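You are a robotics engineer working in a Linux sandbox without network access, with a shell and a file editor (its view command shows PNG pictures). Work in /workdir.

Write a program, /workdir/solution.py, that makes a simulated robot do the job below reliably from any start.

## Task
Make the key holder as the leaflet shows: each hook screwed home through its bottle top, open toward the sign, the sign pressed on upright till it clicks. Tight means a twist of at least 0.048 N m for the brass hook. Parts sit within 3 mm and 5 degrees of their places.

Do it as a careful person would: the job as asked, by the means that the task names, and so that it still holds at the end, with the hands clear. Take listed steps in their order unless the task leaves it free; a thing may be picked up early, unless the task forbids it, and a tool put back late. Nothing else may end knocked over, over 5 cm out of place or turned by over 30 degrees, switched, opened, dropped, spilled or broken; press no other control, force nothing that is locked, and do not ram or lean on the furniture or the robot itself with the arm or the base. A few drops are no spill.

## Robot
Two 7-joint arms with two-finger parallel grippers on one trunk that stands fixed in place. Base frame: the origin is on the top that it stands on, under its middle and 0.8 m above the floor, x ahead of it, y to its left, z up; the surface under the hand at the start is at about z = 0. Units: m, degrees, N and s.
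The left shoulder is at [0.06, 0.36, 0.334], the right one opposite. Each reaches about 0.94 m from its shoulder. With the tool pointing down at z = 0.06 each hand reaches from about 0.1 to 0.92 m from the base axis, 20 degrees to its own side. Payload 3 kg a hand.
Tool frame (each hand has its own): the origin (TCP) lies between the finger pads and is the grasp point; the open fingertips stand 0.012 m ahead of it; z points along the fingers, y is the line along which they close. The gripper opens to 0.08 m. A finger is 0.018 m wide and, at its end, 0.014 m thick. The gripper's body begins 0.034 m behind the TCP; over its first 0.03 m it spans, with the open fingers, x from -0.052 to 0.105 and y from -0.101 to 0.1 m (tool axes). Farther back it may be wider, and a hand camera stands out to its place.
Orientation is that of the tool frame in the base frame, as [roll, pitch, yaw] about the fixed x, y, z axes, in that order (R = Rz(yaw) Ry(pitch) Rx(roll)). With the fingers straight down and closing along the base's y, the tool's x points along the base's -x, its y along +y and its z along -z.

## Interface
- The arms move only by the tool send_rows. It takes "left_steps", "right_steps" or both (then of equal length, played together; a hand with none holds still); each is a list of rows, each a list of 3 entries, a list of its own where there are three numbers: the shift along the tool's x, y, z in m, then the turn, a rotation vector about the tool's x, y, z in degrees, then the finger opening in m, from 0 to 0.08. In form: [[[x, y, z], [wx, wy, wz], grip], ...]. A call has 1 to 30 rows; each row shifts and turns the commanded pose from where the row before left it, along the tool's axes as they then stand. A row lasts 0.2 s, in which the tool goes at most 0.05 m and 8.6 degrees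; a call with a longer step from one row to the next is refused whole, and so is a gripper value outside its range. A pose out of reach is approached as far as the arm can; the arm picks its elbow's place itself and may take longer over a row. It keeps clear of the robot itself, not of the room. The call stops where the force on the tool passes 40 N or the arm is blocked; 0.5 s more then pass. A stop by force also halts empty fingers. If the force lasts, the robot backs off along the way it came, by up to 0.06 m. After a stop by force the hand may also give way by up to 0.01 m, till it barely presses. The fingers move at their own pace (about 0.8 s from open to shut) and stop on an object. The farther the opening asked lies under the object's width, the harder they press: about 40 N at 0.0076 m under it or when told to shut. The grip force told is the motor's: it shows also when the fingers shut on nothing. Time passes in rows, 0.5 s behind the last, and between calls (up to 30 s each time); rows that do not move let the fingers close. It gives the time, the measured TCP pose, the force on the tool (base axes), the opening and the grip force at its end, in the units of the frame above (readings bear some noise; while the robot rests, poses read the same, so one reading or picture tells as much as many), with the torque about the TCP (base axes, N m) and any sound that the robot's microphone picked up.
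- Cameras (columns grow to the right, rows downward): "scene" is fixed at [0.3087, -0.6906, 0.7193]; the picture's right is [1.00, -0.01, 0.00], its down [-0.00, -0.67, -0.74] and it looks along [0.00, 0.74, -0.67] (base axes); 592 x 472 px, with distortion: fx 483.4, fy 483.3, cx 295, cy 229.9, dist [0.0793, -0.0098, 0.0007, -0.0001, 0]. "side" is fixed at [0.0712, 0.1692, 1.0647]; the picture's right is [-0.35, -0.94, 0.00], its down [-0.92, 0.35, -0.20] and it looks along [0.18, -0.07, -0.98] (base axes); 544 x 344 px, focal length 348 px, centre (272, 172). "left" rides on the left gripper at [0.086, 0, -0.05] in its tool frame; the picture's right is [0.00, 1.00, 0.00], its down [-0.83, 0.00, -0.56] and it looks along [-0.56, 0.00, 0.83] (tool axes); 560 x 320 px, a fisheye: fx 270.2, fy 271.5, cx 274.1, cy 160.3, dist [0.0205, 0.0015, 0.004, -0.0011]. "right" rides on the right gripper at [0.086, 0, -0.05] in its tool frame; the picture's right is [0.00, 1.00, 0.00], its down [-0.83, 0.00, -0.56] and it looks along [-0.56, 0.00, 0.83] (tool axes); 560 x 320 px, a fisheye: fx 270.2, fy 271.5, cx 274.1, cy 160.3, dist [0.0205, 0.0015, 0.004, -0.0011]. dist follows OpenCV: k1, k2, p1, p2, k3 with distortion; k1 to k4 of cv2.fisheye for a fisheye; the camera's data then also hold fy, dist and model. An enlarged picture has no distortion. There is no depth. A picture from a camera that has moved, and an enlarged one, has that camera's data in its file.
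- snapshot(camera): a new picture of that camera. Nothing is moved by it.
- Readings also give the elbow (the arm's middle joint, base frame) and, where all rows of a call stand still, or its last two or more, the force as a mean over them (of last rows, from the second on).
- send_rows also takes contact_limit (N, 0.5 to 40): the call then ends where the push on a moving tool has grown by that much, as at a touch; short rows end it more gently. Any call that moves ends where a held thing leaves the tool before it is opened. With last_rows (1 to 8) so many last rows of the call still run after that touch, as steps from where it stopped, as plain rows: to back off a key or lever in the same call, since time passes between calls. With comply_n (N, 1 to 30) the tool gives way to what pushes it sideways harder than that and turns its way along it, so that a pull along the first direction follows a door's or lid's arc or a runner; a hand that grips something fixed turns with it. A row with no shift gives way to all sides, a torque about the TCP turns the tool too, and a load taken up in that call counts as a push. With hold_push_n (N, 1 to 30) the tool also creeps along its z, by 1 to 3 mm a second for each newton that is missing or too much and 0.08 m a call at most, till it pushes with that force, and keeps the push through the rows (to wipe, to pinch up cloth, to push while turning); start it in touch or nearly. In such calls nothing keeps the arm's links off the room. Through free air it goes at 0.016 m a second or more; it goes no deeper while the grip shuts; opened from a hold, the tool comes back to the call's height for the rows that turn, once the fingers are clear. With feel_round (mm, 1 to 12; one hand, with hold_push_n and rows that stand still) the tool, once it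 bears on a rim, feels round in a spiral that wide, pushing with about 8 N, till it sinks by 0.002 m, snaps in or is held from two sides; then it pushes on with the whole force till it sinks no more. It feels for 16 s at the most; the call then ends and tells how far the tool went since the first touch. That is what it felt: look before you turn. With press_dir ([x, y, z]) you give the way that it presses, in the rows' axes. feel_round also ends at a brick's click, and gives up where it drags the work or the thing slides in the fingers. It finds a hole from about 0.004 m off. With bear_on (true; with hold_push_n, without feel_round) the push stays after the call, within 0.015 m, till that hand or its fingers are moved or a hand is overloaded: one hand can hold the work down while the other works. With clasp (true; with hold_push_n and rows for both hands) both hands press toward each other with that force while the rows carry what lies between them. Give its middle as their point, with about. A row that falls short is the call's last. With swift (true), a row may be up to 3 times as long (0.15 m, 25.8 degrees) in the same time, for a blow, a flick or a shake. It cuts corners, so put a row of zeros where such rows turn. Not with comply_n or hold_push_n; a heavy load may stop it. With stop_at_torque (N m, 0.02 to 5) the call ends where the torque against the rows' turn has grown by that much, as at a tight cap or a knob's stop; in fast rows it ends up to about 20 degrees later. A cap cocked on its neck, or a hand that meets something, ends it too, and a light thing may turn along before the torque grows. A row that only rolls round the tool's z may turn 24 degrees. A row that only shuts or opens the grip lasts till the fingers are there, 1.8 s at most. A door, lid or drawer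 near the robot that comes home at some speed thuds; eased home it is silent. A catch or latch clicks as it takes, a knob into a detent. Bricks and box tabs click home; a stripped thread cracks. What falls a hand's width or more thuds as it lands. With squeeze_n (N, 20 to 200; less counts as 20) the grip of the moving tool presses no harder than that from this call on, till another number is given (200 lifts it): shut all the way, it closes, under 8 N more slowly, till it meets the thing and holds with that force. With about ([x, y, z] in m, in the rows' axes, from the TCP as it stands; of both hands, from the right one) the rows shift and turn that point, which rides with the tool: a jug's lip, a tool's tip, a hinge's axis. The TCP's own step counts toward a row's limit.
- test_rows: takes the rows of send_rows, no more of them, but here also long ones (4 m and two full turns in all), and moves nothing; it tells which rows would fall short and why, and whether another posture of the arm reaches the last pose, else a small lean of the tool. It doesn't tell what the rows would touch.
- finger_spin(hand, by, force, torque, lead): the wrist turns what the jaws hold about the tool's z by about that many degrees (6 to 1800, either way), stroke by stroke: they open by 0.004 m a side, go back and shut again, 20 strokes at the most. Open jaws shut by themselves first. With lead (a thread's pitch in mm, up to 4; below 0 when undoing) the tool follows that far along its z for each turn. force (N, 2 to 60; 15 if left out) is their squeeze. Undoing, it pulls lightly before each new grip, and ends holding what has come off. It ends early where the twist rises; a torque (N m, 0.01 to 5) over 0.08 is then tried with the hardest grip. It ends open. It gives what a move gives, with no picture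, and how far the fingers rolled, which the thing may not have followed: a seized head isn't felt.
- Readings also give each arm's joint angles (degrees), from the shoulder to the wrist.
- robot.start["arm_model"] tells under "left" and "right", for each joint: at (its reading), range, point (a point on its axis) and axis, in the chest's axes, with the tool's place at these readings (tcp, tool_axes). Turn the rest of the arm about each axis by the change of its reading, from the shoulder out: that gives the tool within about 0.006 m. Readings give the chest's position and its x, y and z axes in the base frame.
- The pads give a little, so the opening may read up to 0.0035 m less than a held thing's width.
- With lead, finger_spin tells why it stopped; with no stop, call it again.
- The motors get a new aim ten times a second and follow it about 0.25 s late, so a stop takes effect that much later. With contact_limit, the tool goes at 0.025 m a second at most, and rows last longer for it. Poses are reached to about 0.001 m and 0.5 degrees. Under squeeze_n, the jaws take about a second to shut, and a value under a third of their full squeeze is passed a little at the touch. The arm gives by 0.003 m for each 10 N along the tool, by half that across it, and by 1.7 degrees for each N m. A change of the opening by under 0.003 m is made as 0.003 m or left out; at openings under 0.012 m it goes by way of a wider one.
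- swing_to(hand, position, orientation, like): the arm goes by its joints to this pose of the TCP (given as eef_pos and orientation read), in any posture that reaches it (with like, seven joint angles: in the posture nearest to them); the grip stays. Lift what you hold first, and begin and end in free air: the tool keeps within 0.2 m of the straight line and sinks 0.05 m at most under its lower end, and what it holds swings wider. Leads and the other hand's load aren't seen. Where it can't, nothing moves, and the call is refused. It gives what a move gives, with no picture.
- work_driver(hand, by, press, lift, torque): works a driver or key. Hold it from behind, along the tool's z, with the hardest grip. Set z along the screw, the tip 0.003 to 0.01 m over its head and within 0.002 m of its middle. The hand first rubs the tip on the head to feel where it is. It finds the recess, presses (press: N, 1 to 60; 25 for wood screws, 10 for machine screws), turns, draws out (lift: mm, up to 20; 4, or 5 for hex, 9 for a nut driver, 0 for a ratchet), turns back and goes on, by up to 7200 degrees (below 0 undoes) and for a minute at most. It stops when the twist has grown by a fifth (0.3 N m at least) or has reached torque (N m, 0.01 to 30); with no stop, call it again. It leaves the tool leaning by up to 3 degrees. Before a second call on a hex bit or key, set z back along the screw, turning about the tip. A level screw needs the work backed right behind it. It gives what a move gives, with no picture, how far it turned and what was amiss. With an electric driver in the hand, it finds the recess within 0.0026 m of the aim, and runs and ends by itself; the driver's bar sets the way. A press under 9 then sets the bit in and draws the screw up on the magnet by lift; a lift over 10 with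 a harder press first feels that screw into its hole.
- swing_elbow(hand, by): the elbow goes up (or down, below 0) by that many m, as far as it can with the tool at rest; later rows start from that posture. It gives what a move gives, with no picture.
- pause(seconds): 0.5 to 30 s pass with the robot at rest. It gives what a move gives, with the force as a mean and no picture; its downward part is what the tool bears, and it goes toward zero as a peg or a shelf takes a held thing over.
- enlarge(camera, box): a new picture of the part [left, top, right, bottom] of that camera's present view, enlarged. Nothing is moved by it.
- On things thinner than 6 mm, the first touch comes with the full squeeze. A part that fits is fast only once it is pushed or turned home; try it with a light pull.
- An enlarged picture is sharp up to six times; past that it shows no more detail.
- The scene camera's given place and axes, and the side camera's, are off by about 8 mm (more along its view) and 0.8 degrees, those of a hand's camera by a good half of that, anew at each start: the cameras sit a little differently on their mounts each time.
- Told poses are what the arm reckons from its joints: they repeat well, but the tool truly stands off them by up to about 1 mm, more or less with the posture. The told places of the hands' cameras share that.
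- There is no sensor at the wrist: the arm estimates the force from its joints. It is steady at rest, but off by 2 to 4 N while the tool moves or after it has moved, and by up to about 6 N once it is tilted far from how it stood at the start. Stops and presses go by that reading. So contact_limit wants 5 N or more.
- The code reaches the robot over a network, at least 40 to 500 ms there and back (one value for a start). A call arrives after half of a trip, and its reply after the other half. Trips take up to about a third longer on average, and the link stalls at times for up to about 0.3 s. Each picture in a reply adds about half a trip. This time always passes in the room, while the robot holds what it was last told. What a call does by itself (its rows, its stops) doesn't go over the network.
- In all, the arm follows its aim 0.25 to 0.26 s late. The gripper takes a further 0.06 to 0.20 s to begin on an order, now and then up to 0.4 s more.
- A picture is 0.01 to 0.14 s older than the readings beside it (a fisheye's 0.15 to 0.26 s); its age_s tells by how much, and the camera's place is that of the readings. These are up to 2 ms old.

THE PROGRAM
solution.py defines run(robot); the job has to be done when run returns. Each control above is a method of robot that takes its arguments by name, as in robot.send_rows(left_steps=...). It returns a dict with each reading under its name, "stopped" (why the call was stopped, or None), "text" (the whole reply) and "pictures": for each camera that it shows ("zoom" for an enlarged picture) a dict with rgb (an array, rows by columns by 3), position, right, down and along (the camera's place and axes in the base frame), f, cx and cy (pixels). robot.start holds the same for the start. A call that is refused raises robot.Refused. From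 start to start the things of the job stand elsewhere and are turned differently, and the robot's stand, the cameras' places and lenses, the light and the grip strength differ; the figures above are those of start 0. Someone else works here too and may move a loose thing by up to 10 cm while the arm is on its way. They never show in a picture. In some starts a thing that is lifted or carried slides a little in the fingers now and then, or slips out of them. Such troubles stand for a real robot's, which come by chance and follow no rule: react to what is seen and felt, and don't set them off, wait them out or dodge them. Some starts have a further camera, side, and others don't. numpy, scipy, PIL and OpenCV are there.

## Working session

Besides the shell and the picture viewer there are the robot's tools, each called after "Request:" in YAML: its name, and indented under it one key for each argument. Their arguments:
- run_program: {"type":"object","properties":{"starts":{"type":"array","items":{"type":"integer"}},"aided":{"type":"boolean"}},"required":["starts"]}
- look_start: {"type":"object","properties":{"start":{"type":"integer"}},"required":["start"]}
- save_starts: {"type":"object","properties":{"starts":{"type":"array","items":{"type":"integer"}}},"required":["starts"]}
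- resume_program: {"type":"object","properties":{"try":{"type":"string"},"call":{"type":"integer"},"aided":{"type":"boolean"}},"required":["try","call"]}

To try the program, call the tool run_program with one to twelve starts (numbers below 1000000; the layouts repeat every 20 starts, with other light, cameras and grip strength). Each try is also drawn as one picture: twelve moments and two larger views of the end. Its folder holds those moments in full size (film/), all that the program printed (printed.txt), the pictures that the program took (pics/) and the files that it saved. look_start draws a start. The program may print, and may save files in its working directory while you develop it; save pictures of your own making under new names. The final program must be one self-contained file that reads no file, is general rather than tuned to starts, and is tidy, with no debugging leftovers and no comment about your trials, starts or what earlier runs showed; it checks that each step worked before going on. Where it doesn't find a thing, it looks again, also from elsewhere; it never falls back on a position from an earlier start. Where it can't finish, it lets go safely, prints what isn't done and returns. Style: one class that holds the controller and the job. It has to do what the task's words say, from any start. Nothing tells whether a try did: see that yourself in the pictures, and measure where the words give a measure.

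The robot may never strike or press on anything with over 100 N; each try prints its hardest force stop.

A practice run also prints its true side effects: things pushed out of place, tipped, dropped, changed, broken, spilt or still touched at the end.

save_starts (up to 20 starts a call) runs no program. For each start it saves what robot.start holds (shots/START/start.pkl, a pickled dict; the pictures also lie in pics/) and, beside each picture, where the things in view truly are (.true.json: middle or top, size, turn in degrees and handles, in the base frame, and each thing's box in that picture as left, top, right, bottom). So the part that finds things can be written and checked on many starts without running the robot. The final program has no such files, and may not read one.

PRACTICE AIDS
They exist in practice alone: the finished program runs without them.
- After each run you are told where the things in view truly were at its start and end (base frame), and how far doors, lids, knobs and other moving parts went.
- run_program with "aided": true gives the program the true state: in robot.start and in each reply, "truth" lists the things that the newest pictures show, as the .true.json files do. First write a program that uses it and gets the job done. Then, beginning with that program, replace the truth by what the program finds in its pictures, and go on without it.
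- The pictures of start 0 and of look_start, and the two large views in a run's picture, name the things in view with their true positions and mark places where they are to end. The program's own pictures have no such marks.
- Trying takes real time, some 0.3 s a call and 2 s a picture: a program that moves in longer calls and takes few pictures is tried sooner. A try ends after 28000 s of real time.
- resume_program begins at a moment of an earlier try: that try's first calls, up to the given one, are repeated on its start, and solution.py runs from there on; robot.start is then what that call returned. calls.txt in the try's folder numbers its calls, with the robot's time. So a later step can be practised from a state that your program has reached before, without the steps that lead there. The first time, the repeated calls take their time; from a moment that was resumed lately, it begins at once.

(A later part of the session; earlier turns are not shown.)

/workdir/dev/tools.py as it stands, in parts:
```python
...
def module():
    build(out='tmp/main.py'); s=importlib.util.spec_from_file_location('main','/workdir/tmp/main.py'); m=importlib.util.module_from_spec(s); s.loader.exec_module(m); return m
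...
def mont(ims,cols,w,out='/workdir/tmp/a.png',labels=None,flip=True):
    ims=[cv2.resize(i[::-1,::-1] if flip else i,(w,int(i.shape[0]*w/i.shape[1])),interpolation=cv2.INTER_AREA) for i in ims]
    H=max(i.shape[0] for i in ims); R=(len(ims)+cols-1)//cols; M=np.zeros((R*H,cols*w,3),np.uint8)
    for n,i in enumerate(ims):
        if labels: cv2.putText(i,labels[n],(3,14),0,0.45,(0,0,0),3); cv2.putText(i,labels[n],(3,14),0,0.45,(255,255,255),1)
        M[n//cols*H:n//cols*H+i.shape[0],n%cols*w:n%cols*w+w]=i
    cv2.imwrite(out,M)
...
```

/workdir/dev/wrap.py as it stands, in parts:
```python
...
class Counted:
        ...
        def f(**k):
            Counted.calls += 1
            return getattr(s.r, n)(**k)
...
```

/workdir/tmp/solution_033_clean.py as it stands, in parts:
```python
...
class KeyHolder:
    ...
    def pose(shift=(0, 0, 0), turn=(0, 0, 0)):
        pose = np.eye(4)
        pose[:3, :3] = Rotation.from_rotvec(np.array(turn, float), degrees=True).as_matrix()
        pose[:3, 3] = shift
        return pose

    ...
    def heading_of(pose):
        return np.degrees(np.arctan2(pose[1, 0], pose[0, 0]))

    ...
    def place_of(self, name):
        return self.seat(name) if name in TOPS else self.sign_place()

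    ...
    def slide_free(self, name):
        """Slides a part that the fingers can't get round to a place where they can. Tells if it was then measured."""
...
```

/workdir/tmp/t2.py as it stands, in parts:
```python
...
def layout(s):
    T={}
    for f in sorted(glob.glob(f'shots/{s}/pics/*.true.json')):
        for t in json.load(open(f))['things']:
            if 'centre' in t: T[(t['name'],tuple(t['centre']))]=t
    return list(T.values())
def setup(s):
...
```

```bash
cd /workdir; cat dev/wrap.py; cut -c1-150 runs/033_start76/calls.txt | sed -n 120,330p | awk '{print}' | head -150; cat runs/033_start91/printed.txt | head -3
```

```text
# ---------------- dev wrapper (not part of the final file) ----------------
import pickle, time, traceback
_Base = KeyHolder
np.set_printoptions(suppress=True)
class Dev(_Base):
    n = 0
    truth = {}; told = 0
    def log(s, *a):
        t = ' '.join(['[%.0f]' % s.reading['clock']] + [str(x) for x in a])
        for x, y in (("{'stop_at_torque': 0.3}", 'T'), ("{'contact_limit': 8}", 'C'), ('array', ''), ('np.float64', ''), ('stopped in row', 'STOP')): t = t.replace(x, y)
        open('log.txt', 'a').write(t.split(' hand): the force on the tool changed')[0].split(' hand): the torque grew')[0] + '\n')
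        if ('TROUBLE' in t or 'MOVED' in t) and Dev.told < 6: Dev.told += 1; print(t[:160], flush=True)
    def keep(s, kind, picture, **kw):
        Dev.n += 1
        pic = {k: v for k, v in picture.items() if k != 'rgb'}
        pic['png'] = cv2.imencode('.png', picture['rgb'])[1]
        pickle.dump(dict(kind=kind, pic=pic, hand=s.hand, width=s.width(), plaque=s.plaque, parts=dict(s.parts), held=s.held,
                         done=set(s.done), err=s.mount_error[s.hand], truth=s.reading.get('truth'), **kw), open('d%03d_%s.pkl' % (Dev.n, kind), 'wb'))
        return Dev.n
    def true(s, name, near=None):
        key = {'sign': 'white sign'}.get(name, 'drilled %s top' % name if name in TOPS else 'hook' if 'hook' in name else name)
        c = [t for t in s.reading.get('truth') or [] if key in t['name'] and 'centre' in t]
        if near is not None: c.sort(key=lambda t: np.linalg.norm(np.array(t['centre'][:2]) - near[:2]))
        return c[0] if c else None
    def cmp(s, name, pose):
        if pose is None: return 'NONE truth %s' % ((s.true(name) or {}).get('centre'),)
        c = s.carry(pose, (0, 0, 0.006 if name in TOPS else 0.007)); t = s.true(name)
        out = '%s tilt %.1f' % (np.round(c * 1e3, 1), s.tilt_of(pose)) + (' yaw %.1f' % s.heading_of(pose) if name == 'sign' else '')
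        if t: out += ' err %s ttilt %s' % (np.round((c - t['centre']) * 1e3, 1), t['tilt']) + (' tyaw %s' % t['yaw'] if name == 'sign' else '')
        return out
    def photo(s, points=None):
        a = s.measured(s.hand); p = super().photo(points); d = np.linalg.norm((p['tool'] - a)[:3, 3])
        if d > 0.0005: s.log('  drift at photo %.1f mm' % (d * 1e3))
        return p
    def fit(s, *a, **k):
        r = super().fit(*a, **k); s.share = r[1]; return r
    def fit_top(s, picture, colour, *a, **k):
        s.share = -1; r = super().fit_top(picture, colour, *a, **k); n = s.keep('top', picture, colour=colour, args=a, kw=k, res=r)
        s.log(' #%d top' % n, colour, 'held' if s.held else '', s.cmp(colour, r), 'share %.2f' % s.share,
              ('slid %s' % np.round(s.between(a[0], r)[:3, 3] * 1e3, 1)) if s.held and r is not None else ''); return r
    def fit_seat(s, picture, colour):
        r = super().fit_seat(picture, colour); s.keep('seat', picture, colour=colour, res=r)
        s.log('  seat', None if r is None else np.round((r - s.seat(colour))[:3, 3] * 1e3, 1), 'share %.2f' % s.share); return r
    def fit_sign(s, picture, *a):
        s.share = -1; r = super().fit_sign(picture, *a); n = s.keep('sign', picture, args=a, res=r)
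        s.log(' #%d sign' % n, 'held' if s.held else '', s.cmp('sign', r), 'share %.2f' % s.share); return r
    def fit_pegs(s, picture):
        r = super().fit_pegs(picture); n = s.keep('pegs', picture, res=r)
        s.log(' #%d pegs' % n, None if r is None else (np.round((r - s.sign_place())[:3, 3] * 1e3, 1), round(s.heading_of(r), 2))); return r
    def notice(s, picture, names):
        b = dict(s.parts); s.keep('wide', picture); r = super().notice(picture, names)
        ch = [n for n in s.parts if n not in b or s.parts[n] is not b[n]]
        for n in ch: s.log('  noticed', n, s.cmp(n, s.parts[n]))
        return r
    def calibrate(s, o):
        super().calibrate(o); e = s.mount_error[s.hand]; t = s.true('plaque')
        s.log('cal', s.hand, np.round(e[:3, 3] * 1e3, 1), np.round(s.turn_of(e), 2), 'plaque', np.round(s.plaque[:3, 3] * 1e3, 1), round(s.heading_of(s.plaque), 2))
    def first_in_reach(s, options):
        s.refused = []; r = super().first_in_reach(options)
        if s.refused or r is None: s.log('  refused %d of %d' % (len(s.refused), len(options)), s.refused[:2], 'FAILED' if r is None else '')
        return r
    def reaches(s, poses):
        ok = super().reaches(poses)
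        if not ok: s.refused.append('%s %s t%.0f %s' % (s.hand[0], np.round(poses[-1][:3, 3], 3), s.tilt_of(poses[-1]), np.round(s.wrist(s.hand, poses[-1]), 2)))
        return ok
    def send(s, rows, **o):
        goal = s.aim[s.hand]
        for a, b, _ in rows: goal = goal @ s.pose(a, b)
        try: return super().send(rows, **o)
        finally:
            r = s.reading; m = s.measured(s.hand); h = s.hand
            ex = [l for l in r['text'].split('\n') if not l.startswith(('left_', 'right_', 'chest', 'clock', 'left joints', 'right joints'))]
            if VERBOSE or r['stopped'] or 'out of reach' in r['text'] or 'heard' in r['text'] or 'contact_limit' in o or 'stop_at_torque' in o:
                s.log('   ', h[0], len(rows), o or '', 'at', np.round(m[:3, 3] * 1e3, 1), 'off', np.round((m - goal)[:3, 3] * 1e3, 1), 'F', r[h + '_wrist_force'], 'w', r[h + '_width'], 'Tz', r[h + '_torque'][2], 'hd %.1f' % s.heading_of(m), ' '.join(ex)[:200])
            s.reading.pop('heard', None); s.watch()
    def attempt(s, step, *a, **k):
        s.dump(); s.log('==', step.__name__, *a, 'call', Counted.calls); r = super().attempt(step, *a, **k); s.log('== ->', r); return r
    seen = {}
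    def watch(s):
        for t in s.reading.get('truth') or []:
            if 'centre' in t and ('drilled' in t['name'] or 'sign' in t['name']):
                n = t['name'].split()[1]; c = np.array(t['centre']); b = Dev.seen.get(n); Dev.seen[n] = c
                if s.held and s.held[0] == n: Dev.seen[n] = None
                elif b is not None and np.linalg.norm(c - b) > 0.004: s.log('  MOVED', n, b, c, t['tilt'])
    def dump(s):
        st = {k: v for k, v in s.__dict__.items() if k not in ('robot', 'survey')}; st['calls'] = Counted.calls
        st['reading'] = {k: v for k, v in s.reading.items() if k not in ('pictures', 'arm_model')}
        st['lens'] = {h: {**l, 'rgb': np.zeros_like(l['rgb'])} for h, l in s.lens.items()}
        pickle.dump(st, open('s%04d.pkl' % Counted.calls, 'wb'))
    def put_down(s): s.log(' put down'); return super().put_down()
    def slide_free(s, n): s.log(' slide free', n); return super().slide_free(n)
    def search(s, n): s.log(' search', n); return super().search(n)
    def pick_up(s, n, *a):
        super().pick_up(n, *a)
        s.log(' picked', n, s.hand, 'tilt %.0f lean %.0f' % (s.tilt_of(s.aim[s.hand]), s.tilt_of(s.held[1])), 'heading %.0f' % s.heading_of(s.aim[s.hand]), 'w', s.width())
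    def note(s, t):
        s.log('TROUBLE', repr(t))
        if not isinstance(t, RuntimeError): s.log(traceback.format_exc())
    def fit_hook(s, picture, guess, moves, slack, sunk=False):
        s.share = -1; r = super().fit_hook(picture, guess, moves, slack, sunk); n = s.keep('hook', picture, args=(guess, moves, slack, sunk), res=r)
        t = s.true('x hook', guess[:3, 3]); d = None if r is None else s.between(guess, r)
        s.log(' #%d hook' % n, 'held' if s.held else '', None if r is None else (np.round(d[:3, 3] * 1e3, 1), np.round(s.turn_of(d), 1), 'tip', np.round(s.carry(r, HOOK_TIP) * 1e3, 1), 'yaw %.1f' % s.heading_of(r)), 'share %.2f' % s.share, t and (t['centre'], t['yaw'], t['tilt'])); return r
    def trace_hook(s, name, pictures, poses, spread):
        r, score = super().trace_hook(name, pictures, poses, spread)
        ns = [s.keep('trace', p, name=name, res=r, score=score, guess=poses[0]) for p in pictures]
        c = s.carry(r, (0, 0, -0.047)); T = sorted([t for t in s.reading.get('truth') or [] if 'hook' in t['name'] and 'centre' in t], key=lambda t: np.linalg.norm(t['centre'] - c))
        s.log(' #%s trace' % ns, np.round(c * 1e3, 1), 'tilt %.0f' % np.degrees(np.arccos(r[2, 2])), 'score %.2f' % score, T and (T[0]['centre'], T[0]['tilt']),
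              '' if len(poses) > 1 else ('moved', np.round(s.between(poses[0], r)[:3, 3] * 1e3), np.round(s.turn_of(s.between(poses[0], r)))))
        return r, score
    def take_hook(s, name, grip):
        super().take_hook(name, grip); h = s.held[1]
        s.log(' took', name, s.hand, 'tool tilt %.0f hd %.0f' % (s.tilt_of(grip), s.heading_of(grip)), 'tcp in hook', np.round(np.linalg.inv(h)[:3, 3] * 1e3), 'rel %.0f' % s.tilt_of(h), 'w', s.width())
    def rack_hole(s, p, c):
        r = super().rack_hole(p, c); s.log('  rack hole', np.round((r - s.rack_place(c)[:3, 3])[:2] * 1e3, 1)); return r
    def set_opening(s, o, **kw):
        super().set_opening(o, **kw)
        if o == 0 and kw.get('squeeze_n') == 40:
            s.log('   shut w', s.width())
            if s.width() < 0.0025 and s.measured(s.hand)[2, 3] < 0.07 and globals().get('SHOW'): s.keep('shut', s.photo(s.carry(s.measured(s.hand), s.ring(0.035, 0.01, 8))))
    def tried(s, step, *a):
        if step.__name__ in ('put_away', 'let_down'): s.log(' --', step.__name__)
        return super().tried(step, *a)
    def fix_hook(s, c):
        return super().fix_hook(c) if c.split()[0] in HOOKS else True

class Counted:
    calls = 0
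    def __init__(s, robot): s.r = robot; s.start = robot.start; s.Refused = robot.Refused
    def __getattr__(s, n):
        def f(**k):
            Counted.calls += 1
            return getattr(s.r, n)(**k)
        return f

def run(robot):
    robot = Counted(robot)
    if 'STATE' in globals():
        import base64, zlib
        k = Dev.__new__(Dev); st = pickle.loads(zlib.decompress(base64.b64decode(STATE))); Counted.calls = st.pop('calls'); k.__dict__.update(st); k.robot = robot
        k.__dict__.setdefault('held_aside', None); k.__dict__.setdefault('refusals', []); k.__dict__.setdefault('blocked_grasps', []); k.reading.update(robot.start); k.survey = lambda: True
    else:
        k = Dev(robot)
    if 'SCRIPT' in globals(): return SCRIPT(k)
    k.run()
120 232.7 s send_rows
121 233.1 s snapshot
122 233.9 s enlarge
123 241.2 s test_rows
124 243.4 s send_rows
125 243.8 s snapshot
126 244.6 s enlarge
127 251.8 s test_rows
128 253.3 s send_rows
129 253.7 s snapshot
130 254.5 s enlarge
131 262.7 s test_rows
132 264.3 s send_rows
133 264.7 s snapshot
134 265.6 s enlarge
135 273.3 s test_rows
136 274.8 s send_rows
137 275.2 s snapshot
138 276.0 s enlarge
139 283.4 s test_rows
140 285.0 s send_rows
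141 285.4 s snapshot
142 286.2 s enlarge
143 293.3 s test_rows
144 294.9 s send_rows
145 295.4 s snapshot
146 296.2 s enlarge
147 305.3 s test_rows
148 306.9 s send_rows
149 307.3 s snapshot
150 308.2 s enlarge
151 318.6 s test_rows
152 320.1 s send_rows
153 320.6 s snapshot
154 321.4 s enlarge
155 331.2 s test_rows
156 332.7 s send_rows
157 333.1 s snapshot
158 333.9 s enlarge
159 346.4 s send_rows
A step went wrong: no hand can get at the green top
A step went wrong: no hand can get at the green top
A step went wrong: no hand can get at the green top
```

View /workdir/runs/033_start76/film.png

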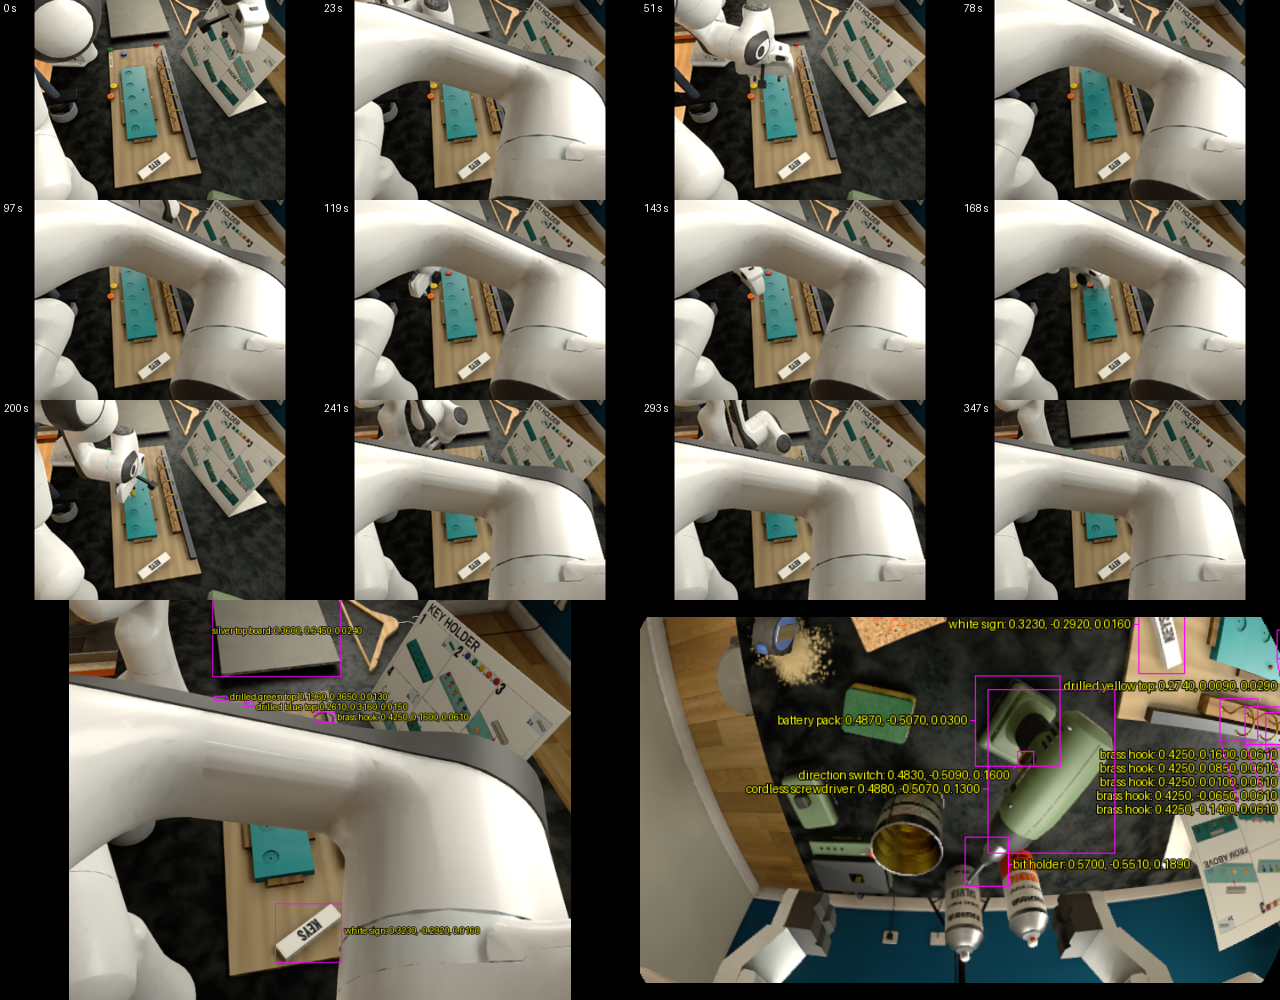

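View /workdir/runs/033_start91/film.png

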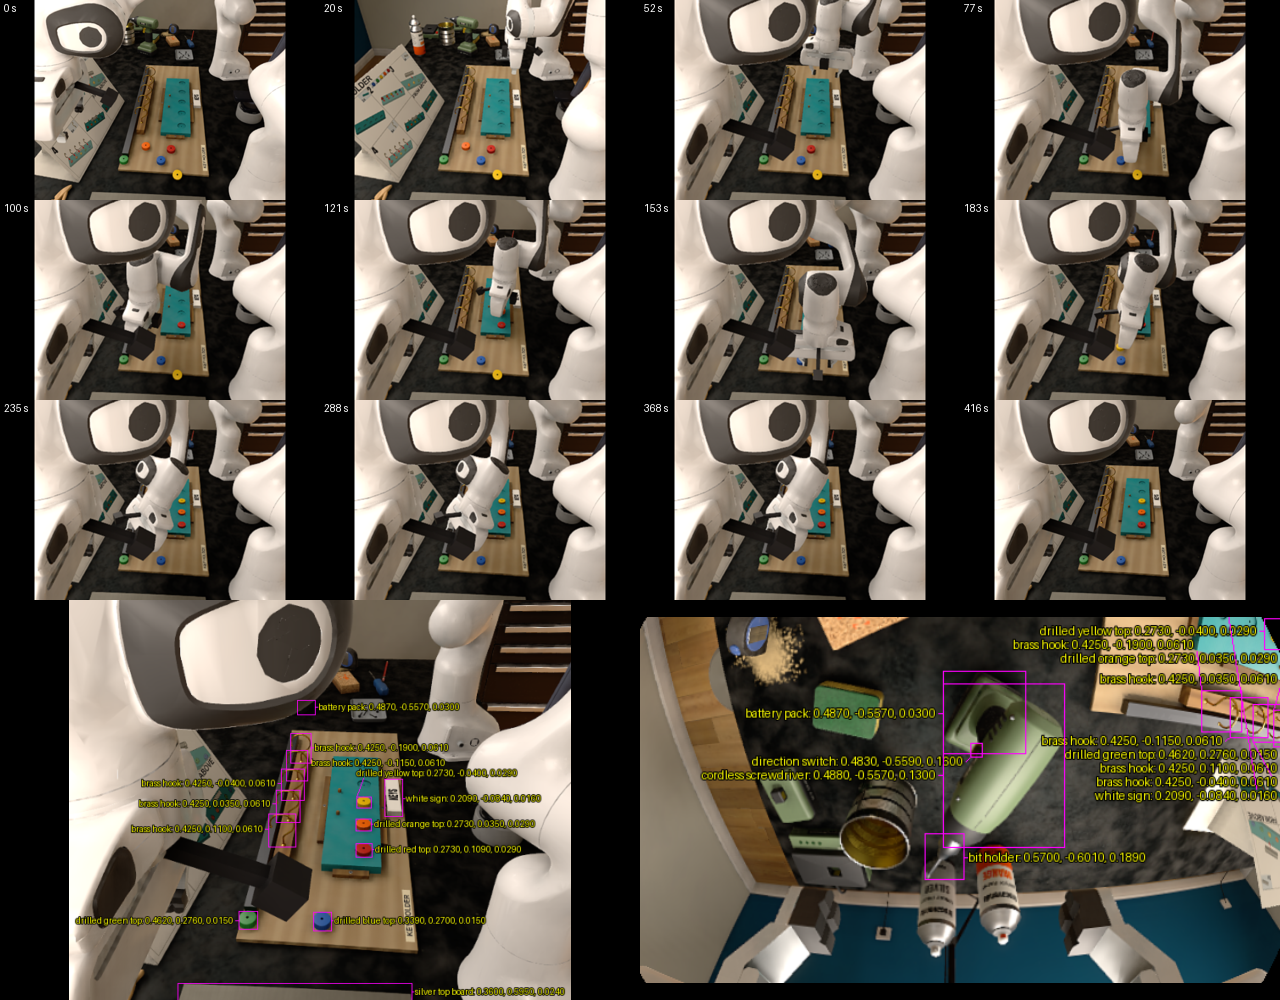

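```bash
cd /workdir; ls shots | sort -n | tr '\n' ' '; echo; sed -n 95,125p runs/033_start76/calls.txt | tr '\n' ';'; echo; sed -n 85,160p runs/033_start91/calls.txt | tr '\n' ';'; ls runs/033_start91/pics/*.png | tail -12;  ls runs/033_start76/pics/*.png | tail -24
```

```text
0 1 2 3 4 5 6 7 8 9 10 11 12 13 14 15 16 17 18 19 
95 185.1 s enlarge;96 186.9 s test_rows;97 188.4 s send_rows;98 190.2 s send_rows;99 191.5 s send_rows;100 193.9 s send_rows;101 195.5 s send_rows;102 196.8 s send_rows;103 197.5 s test_rows;104 199.6 s send_rows;105 200.0 s enlarge;106 202.0 s send_rows;107 203.3 s send_rows;108 206.0 s send_rows;109 207.8 s send_rows;110 209.5 s send_rows;111 209.9 s snapshot;112 210.9 s enlarge;113 212.6 s test_rows;114 218.6 s send_rows;115 219.1 s snapshot;116 219.8 s enlarge;117 221.2 s test_rows;118 228.0 s send_rows;119 228.6 s test_rows;120 232.7 s send_rows;121 233.1 s snapshot;122 233.9 s enlarge;123 241.2 s test_rows;124 243.4 s send_rows;125 243.8 s snapshot;
85 161.2 s send_rows;86 162.6 s send_rows;87 164.9 s send_rows;88 166.4 s send_rows;89 167.8 s send_rows;90 173.2 s test_rows;91 177.0 s send_rows;92 179.9 s send_rows;93 181.7 s send_rows;94 183.4 s send_rows;95 185.2 s test_rows;96 186.9 s send_rows;97 187.4 s snapshot;98 188.4 s enlarge;99 190.4 s test_rows;100 192.1 s send_rows;101 193.8 s send_rows;102 195.1 s send_rows;103 197.4 s send_rows;104 199.0 s send_rows;105 200.3 s send_rows;106 201.0 s test_rows;107 203.8 s send_rows;108 204.2 s enlarge;109 206.3 s send_rows;110 207.6 s send_rows;111 210.4 s send_rows;112 211.7 s send_rows;113 213.4 s send_rows;114 213.9 s snapshot;115 214.9 s enlarge;116 216.9 s test_rows;117 220.1 s send_rows;118 220.5 s snapshot;119 221.3 s enlarge;120 235.0 s test_rows;121 236.6 s send_rows;122 237.0 s snapshot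;123 237.9 s enlarge;124 250.8 s test_rows;125 252.3 s send_rows;126 252.7 s snapshot;127 253.6 s enlarge;128 265.7 s test_rows;129 267.3 s send_rows;130 267.7 s snapshot;131 268.5 s enlarge;132 287.8 s test_rows;133 289.4 s send_rows;134 289.8 s snapshot;135 290.7 s enlarge;136 306.6 s test_rows;137 308.2 s send_rows;138 308.6 s snapshot;139 309.5 s enlarge;140 327.1 s test_rows;141 328.6 s send_rows;142 329.1 s snapshot;143 330.0 s enlarge;144 348.6 s test_rows;145 350.1 s send_rows;146 350.6 s snapshot;147 351.4 s enlarge;148 368.4 s test_rows;149 369.9 s send_rows;150 370.4 s snapshot;151 371.3 s enlarge;152 389.7 s test_rows;153 391.2 s send_rows;154 391.7 s snapshot;155 392.6 s enlarge;156 415.4 s send_rows;runs/033_start91/pics/165_right.png
runs/033_start91/pics/166_zoom.png
runs/033_start91/pics/170_right.png
runs/033_start91/pics/171_zoom.png
runs/033_start91/pics/175_right.png
runs/033_start91/pics/176_zoom.png
runs/033_start91/pics/180_right.png
runs/033_start91/pics/181_zoom.png
runs/033_start91/pics/185_right.png
runs/033_start91/pics/186_zoom.png
runs/033_start91/pics/190_right.png
runs/033_start91/pics/191_zoom.png
runs/033_start76/pics/135_right.png
runs/033_start76/pics/136_zoom.png
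runs/033_start76/pics/140_right.png
runs/033_start76/pics/141_zoom.png
runs/033_start76/pics/147_left.png
runs/033_start76/pics/148_zoom.png
runs/033_start76/pics/152_left.png
runs/033_start76/pics/153_zoom.png
runs/033_start76/pics/156_left.png
runs/033_start76/pics/157_zoom.png
runs/033_start76/pics/161_left.png
runs/033_start76/pics/162_zoom.png
runs/033_start76/pics/166_left.png
runs/033_start76/pics/167_zoom.png
runs/033_start76/pics/170_left.png
runs/033_start76/pics/171_zoom.png
runs/033_start76/pics/175_left.png
runs/033_start76/pics/176_zoom.png
runs/033_start76/pics/179_left.png
runs/033_start76/pics/180_zoom.png
runs/033_start76/pics/184_left.png
runs/033_start76/pics/185_zoom.png
runs/033_start76/pics/188_left.png
runs/033_start76/pics/189_zoom.png
```

Request:
save_starts:
  starts: [76,91]

```text
shots/76: start.pkl, pics/000_scene.true.json, pics/000_right.true.json, pics/000_left.true.json, pics/000_side.true.json
shots/91: start.pkl, pics/000_scene.true.json, pics/000_right.true.json, pics/000_left.true.json, pics/000_side.true.json
```

```bash
cd /workdir; python3 - <<'E'
import sys; sys.path.insert(0,'dev')
from tools import *
fs=['runs/033_start76/pics/147_left.png','runs/033_start76/pics/148_zoom.png','runs/033_start76/pics/157_zoom.png','runs/033_start91/pics/185_right.png','runs/033_start91/pics/186_zoom.png','runs/033_start91/pics/191_zoom.png']
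mont([cv2.imread(f) for f in fs],3,480,labels=[f[9:] for f in fs])
E
python3 - <<'E'
import sys; sys.path.insert(0,'/workdir/tmp'); sys.path.insert(0,'/workdir/dev')
import os; os.chdir('/workdir')
import tools; tools.module()
from t2 import *
for s in (76,91,16,11):
    print(s,[(t['name'][8:11],t['centre'],t['tilt']) for t in layout(s) if 'drilled' in t['name'] or 'sign' in t['name']])
E
python3 tmp/t2.py 76 91
```

```text
76 [('red', [0.434, 0.368, 0.012], 27), ('ora', [0.187, 0.043, 0.015], 0), ('yel', [0.202, 0.1, 0.015], 0), ('gre', [0.196, 0.365, 0.013], 34), ('blu', [0.261, 0.316, 0.015], 0), ('gn', [0.323, -0.292, 0.016], 0)]
91 [('red', [0.308, 0.219, 0.015], 0), ('ora', [0.397, 0.212, 0.015], 0), ('yel', [0.284, 0.319, 0.011], 25), ('gre', [0.462, 0.276, 0.015], 0), ('blu', [0.339, 0.27, 0.015], 0), ('gn', [0.209, -0.084, 0.016], 0)]
16 [('red', [0.434, 0.368, 0.012], 27), ('ora', [0.187, 0.043, 0.015], 0), ('yel', [0.202, 0.1, 0.015], 0), ('gre', [0.196, 0.365, 0.013], 34), ('blu', [0.261, 0.316, 0.015], 0), ('gn', [0.323, -0.292, 0.016], 0)]
11 [('red', [0.308, 0.219, 0.015], 0), ('ora', [0.397, 0.212, 0.015], 0), ('yel', [0.284, 0.319, 0.011], 25), ('gre', [0.462, 0.276, 0.015], 0), ('blu', [0.339, 0.27, 0.015], 0), ('gn', [0.209, -0.084, 0.016], 0)]
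76 red:44 c4.0 l t16 l11 R | ora:150 c0.6 r t0 l0 D | yel:54 c0.6 r t0 l0 D | [2] | gre:2 c9.3 l t40 l68 R | blu:118 c1.3 r t0 l0 D | sig:84 c0.9 l t0 l0 D 14.7
91 red:189 c0.6 r t0 l0 D | ora:122 c0.6 l t0 l0 D | yel:54 c3.5 r t16 l9 D | [0] | gre:NONE | blu:188 c1.4 l t0 l0 D | [0] | sig:NONE 24.3
```

View /workdir/tmp/a.png

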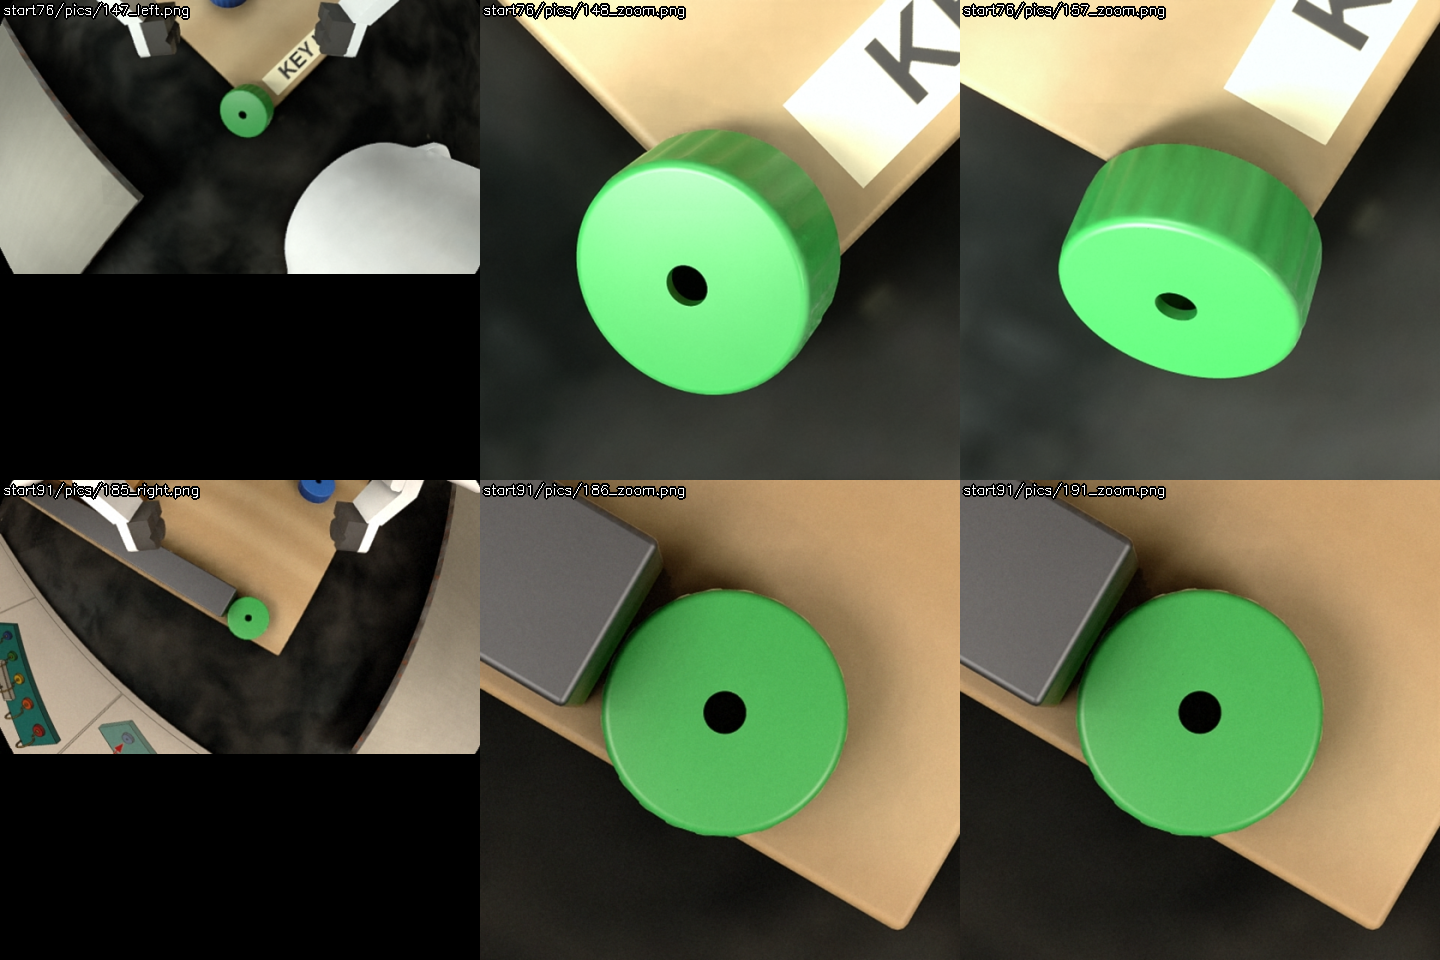

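```bash
cd /workdir; grep -h -A12 "seat_top green" runs/024_start51/log.txt | cut -c1-200 | head -30; ls -d runs/*start16 runs/*start36 runs/*start56 2>/dev/null; for d in $(ls -d runs/*start16 2>/dev/null | tail -1); do grep -h -A22 "seat_top green" $d/log.txt | cut -c1-220 | head -50; done
```

```text
[151] == seat_top green call 97
[151]   refused 0 of 0 [] FAILED
[157]  #25 top green  [462.4 274.9  15.5] tilt 2.7 share 0.99 
[157]   refused 0 of 0 [] FAILED
[157]   refused 0 of 0 [] FAILED
[157]  slide free green
[157]   refused 0 of 0 [] FAILED
[157] TROUBLE RuntimeError('no hand can get at the green top')
[157] == -> False
[157] == seat_top green call 101
[157]   refused 0 of 0 [] FAILED
[172]  #27 top green  [462.3 275.1  15.4] tilt 1.5 share 0.95 
[172]   refused 0 of 0 [] FAILED
[172]   refused 0 of 0 [] FAILED
[172]  slide free green
[198]     r 8 C at [463.2 276.1  33.3] off [1.  1.1 2.9] F [-0.9, -0.2, 5.4] w 0.0 Tz -0.01 hd -179.8 
[207]  #29 top green  [448.9 278.9  15. ] tilt 0.9 share 1.00 
[220]  #31 top green  [449.9 278.8  14.6] tilt 0.2 share 0.97 
[228]     l 7 C at [449.7 278.6  25.7] off [-0.2 -0.2 -0.2] F [1.0, 0.5, 1.1] w 0.038 Tz 0.06 hd 135.0 
[231]  picked green left tilt 0 lean 0 heading 135 w 0.0288
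[236]  #32 top green held [ 271.8 -115.9   61.6] tilt 0.3 share 0.98 slid [ 0.2 -0.  -3.9]
[236]   seat [ 1.1 -0.8  0.1] share 0.70
runs/003_start16
runs/020_start16
runs/022_start16
[143] == seat_top green call 90
[143]   refused 0 of 0 [] FAILED
[151]  #22 top green  [198.  365.   11.9] tilt 34.1 err [ 2.   0.  -1.1] ttilt 34 share 0.97 
[160]   refused 1 of 2 ['r [0.198 0.365 0.02 ] t40 [ 0.61 79.21]'] 
[164]  #24 top green  [196.6 364.6  12.2] tilt 34.2 err [ 0.6 -0.4 -0.8] ttilt 34 share 0.91 
[171]     l 5 C at [196.7 364.2  20.9] off [ 0.2 -0.5  0.6] F [0.4, -0.8, -1.3] w 0.0378 Tz 0.25 hd 134.9 
[173]  picked green left tilt 40 lean 68 heading 135 w 0.0306
[173]  put down
[181]     l 8  at [207.5 353.2  48.5] off [-38.1  90.4  -5.5] F [-1.7, -0.7, -3.2] w 0.0306 Tz -0.02 hd 134.7 left hand out of reach, approached as far as the arm can: row 1 (row 1: joint 4 at its end (1 is at the should
[181] TROUBLE RuntimeError('a pose was out of reach')
[181]  put down
[192]     l 10 C at [246.  263.   29.9] off [0.4 0.1 5. ] F [-0.1, -1.1, -1.1] w 0.0306 Tz 0.25 hd 135.1 STOP 10 (left
[207]  #26 top green  [247.4 257.8  13.8] tilt 0.3 err [ 0.4 -0.2 -1.2] ttilt 0 share 0.96 
[215]     r 5 C at [247.2 257.9  25.2] off [-0.2  0.1  0.1] F [0.5, 0.4, 0.6] w 0.0378 Tz -0.08 hd -75.1 
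[217]  picked green right tilt 0 lean 0 heading -75 w 0.0288
[220]  #27 top green held [274.2 -65.1  66.8] tilt 0.9 err [ 0.2 -0.1 -1.2] ttilt 0 share 1.00 slid [-0.4  0.2 -0. ]
[220]   seat [-0.  -0.4  0.3] share 0.89
[226]     r 9 C at [274.3 -65.5  39.5] off [0.  0.1 0.3] F [-2.2, -0.1, -0.4] w 0.0288 Tz -0.08 hd -89.9 
[229]  #30 top green  [274.4 -66.4  28.4] tilt 0.2 err [ 0.4 -0.4 -0.6] ttilt 0 share 0.98 
[229] == -> True
[229] == seat_top blue call 136
[235]  #32 top blue  [261.6 315.7  14. ] tilt 0.3 err [ 0.6 -0.3 -1. ] ttilt 0 share 1.00 
[243]     r 5 C at [261.7 315.3  25.4] off [ 0.1 -0.4  0.1] F [0.6, 0.4, -0.9] w 0.0378 Tz -0.16 hd -60.0 
```

```bash
cd /workdir; cat > tmp/t5.py <<'E'
import sys; sys.path.insert(0,'/workdir/tmp'); sys.path.insert(0,'/workdir/dev')
from t2 import *
class Stop(Exception): pass
k=setup(91)
for n in ('red','orange','yellow'): k.parts[n]=k.place_of(n)
p0=k.parts['green'].copy()
def fir(ways):
    k.W=sorted(ways,key=lambda w:w[0]); raise Stop
k.first_in_reach=fir; k.hand='right'
for d in [(0,0,0),(1,0,0),(-1,0,0),(0,1,0),(0,-1,0),(0,0,1),(0,0,-1),(1,-1,-1)]:
    k.parts['green']=k.pose(np.array(d)*1e-3)@p0; t=time.time()
    try: k.slide_free('green')
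    except Stop: pass
    print(d,len(k.W),[(round(w[0],1),w[1],round(k.heading_of(w[2][-1])),np.round((w[2][-1]-w[2][-2])[:2,3]*1e3)) for w in k.W[:3]],round(time.time()-t,1))
E
python3 tmp/t5.py
```

```text
(0, 0, 0) 16 [(np.float64(2.3), 'left', 180, array([-14.,   4.])), (np.float64(2.3), 'right', 180, array([-14.,   4.])), (np.float64(2.4), 'left', 180, array([-13.,   8.]))] 6.7
(1, 0, 0) 16 [(np.float64(2.3), 'left', 180, array([-14.,   4.])), (np.float64(2.4), 'right', 180, array([-14.,   4.])), (np.float64(2.6), 'left', 180, array([-29.,   8.]))] 6.6
(-1, 0, 0) 20 [(np.float64(2.3), 'left', 180, array([-14.,   4.])), (np.float64(2.3), 'left', 180, array([-13.,   8.])), (np.float64(2.3), 'right', 180, array([-14.,   4.]))] 7.7
(0, 1, 0) 18 [(np.float64(1.9), 'left', 180, array([-14.,   4.])), (np.float64(2.0), 'right', 180, array([-14.,   4.])), (np.float64(2.0), 'left', 180, array([-13.,   8.]))] 7.4
(0, -1, 0) 0 [] 4.8
(0, 0, 1) 16 [(np.float64(2.3), 'left', 180, array([-14.,   4.])), (np.float64(2.3), 'right', 180, array([-14.,   4.])), (np.float64(2.4), 'left', 180, array([-13.,   8.]))] 6.8
(0, 0, -1) 16 [(np.float64(2.3), 'left', 180, array([-14.,   4.])), (np.float64(2.3), 'right', 180, array([-14.,   4.])), (np.float64(2.4), 'left', 180, array([-13.,   8.]))] 6.1
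(1, -1, -1) 0 [] 5.7
```

```bash
cd /workdir; cat > tmp/t6.py <<'E'
import sys; sys.path.insert(0,'/workdir/tmp'); sys.path.insert(0,'/workdir/dev')
from t2 import *
im=np.full((900,520,3),255,np.uint8)
def P(x,y): return (int(160+x*1000),int(450-y*1000))
for s_ in [m.BOARD,m.PLAQUE]+m.FITTINGS: cv2.rectangle(im,P(s_[0],s_[2]),P(s_[1],s_[3]),(150,150,150),1)
Y=[]
for s in range(20):
    L=layout(s); y0=np.mean([t['centre'][1] for t in L if 'hook' in t['name']]); Y.append(round(y0,3))
    for t in L:
        if 'drilled' in t['name']:
            p=P(t['centre'][0]-0.295,t['centre'][1]-y0); cv2.circle(im,p,15,(0,0,255) if t['tilt'] else (0,150,0),1); cv2.putText(im,str(s),(p[0]-7,p[1]+4),0,0.35,(0,0,0),1)
        if 'sign' in t['name']:
            p=P(t['centre'][0]-0.295,t['centre'][1]-y0); b=cv2.boxPoints((p,(120,30),-t['yaw'])).astype(int); cv2.polylines(im,[b],True,(255,0,255) if t['tilt'] else (255,120,0),1); cv2.putText(im,'s%d'%s,(p[0]-7,p[1]+4),0,0.35,(255,0,0),1)
print(Y); cv2.imwrite('tmp/a.png',im)
E
python3 tmp/t6.py
```

```text
[np.float64(0.01), np.float64(0.06), np.float64(-0.09), np.float64(-0.09), np.float64(-0.04), np.float64(0.01), np.float64(-0.04), np.float64(0.01), np.float64(-0.09), np.float64(-0.09), np.float64(0.01), np.float64(-0.04), np.float64(0.01), np.float64(0.01), np.float64(0.01), np.float64(0.01), np.float64(0.01), np.float64(-0.09), np.float64(0.06), np.float64(0.06)]
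```

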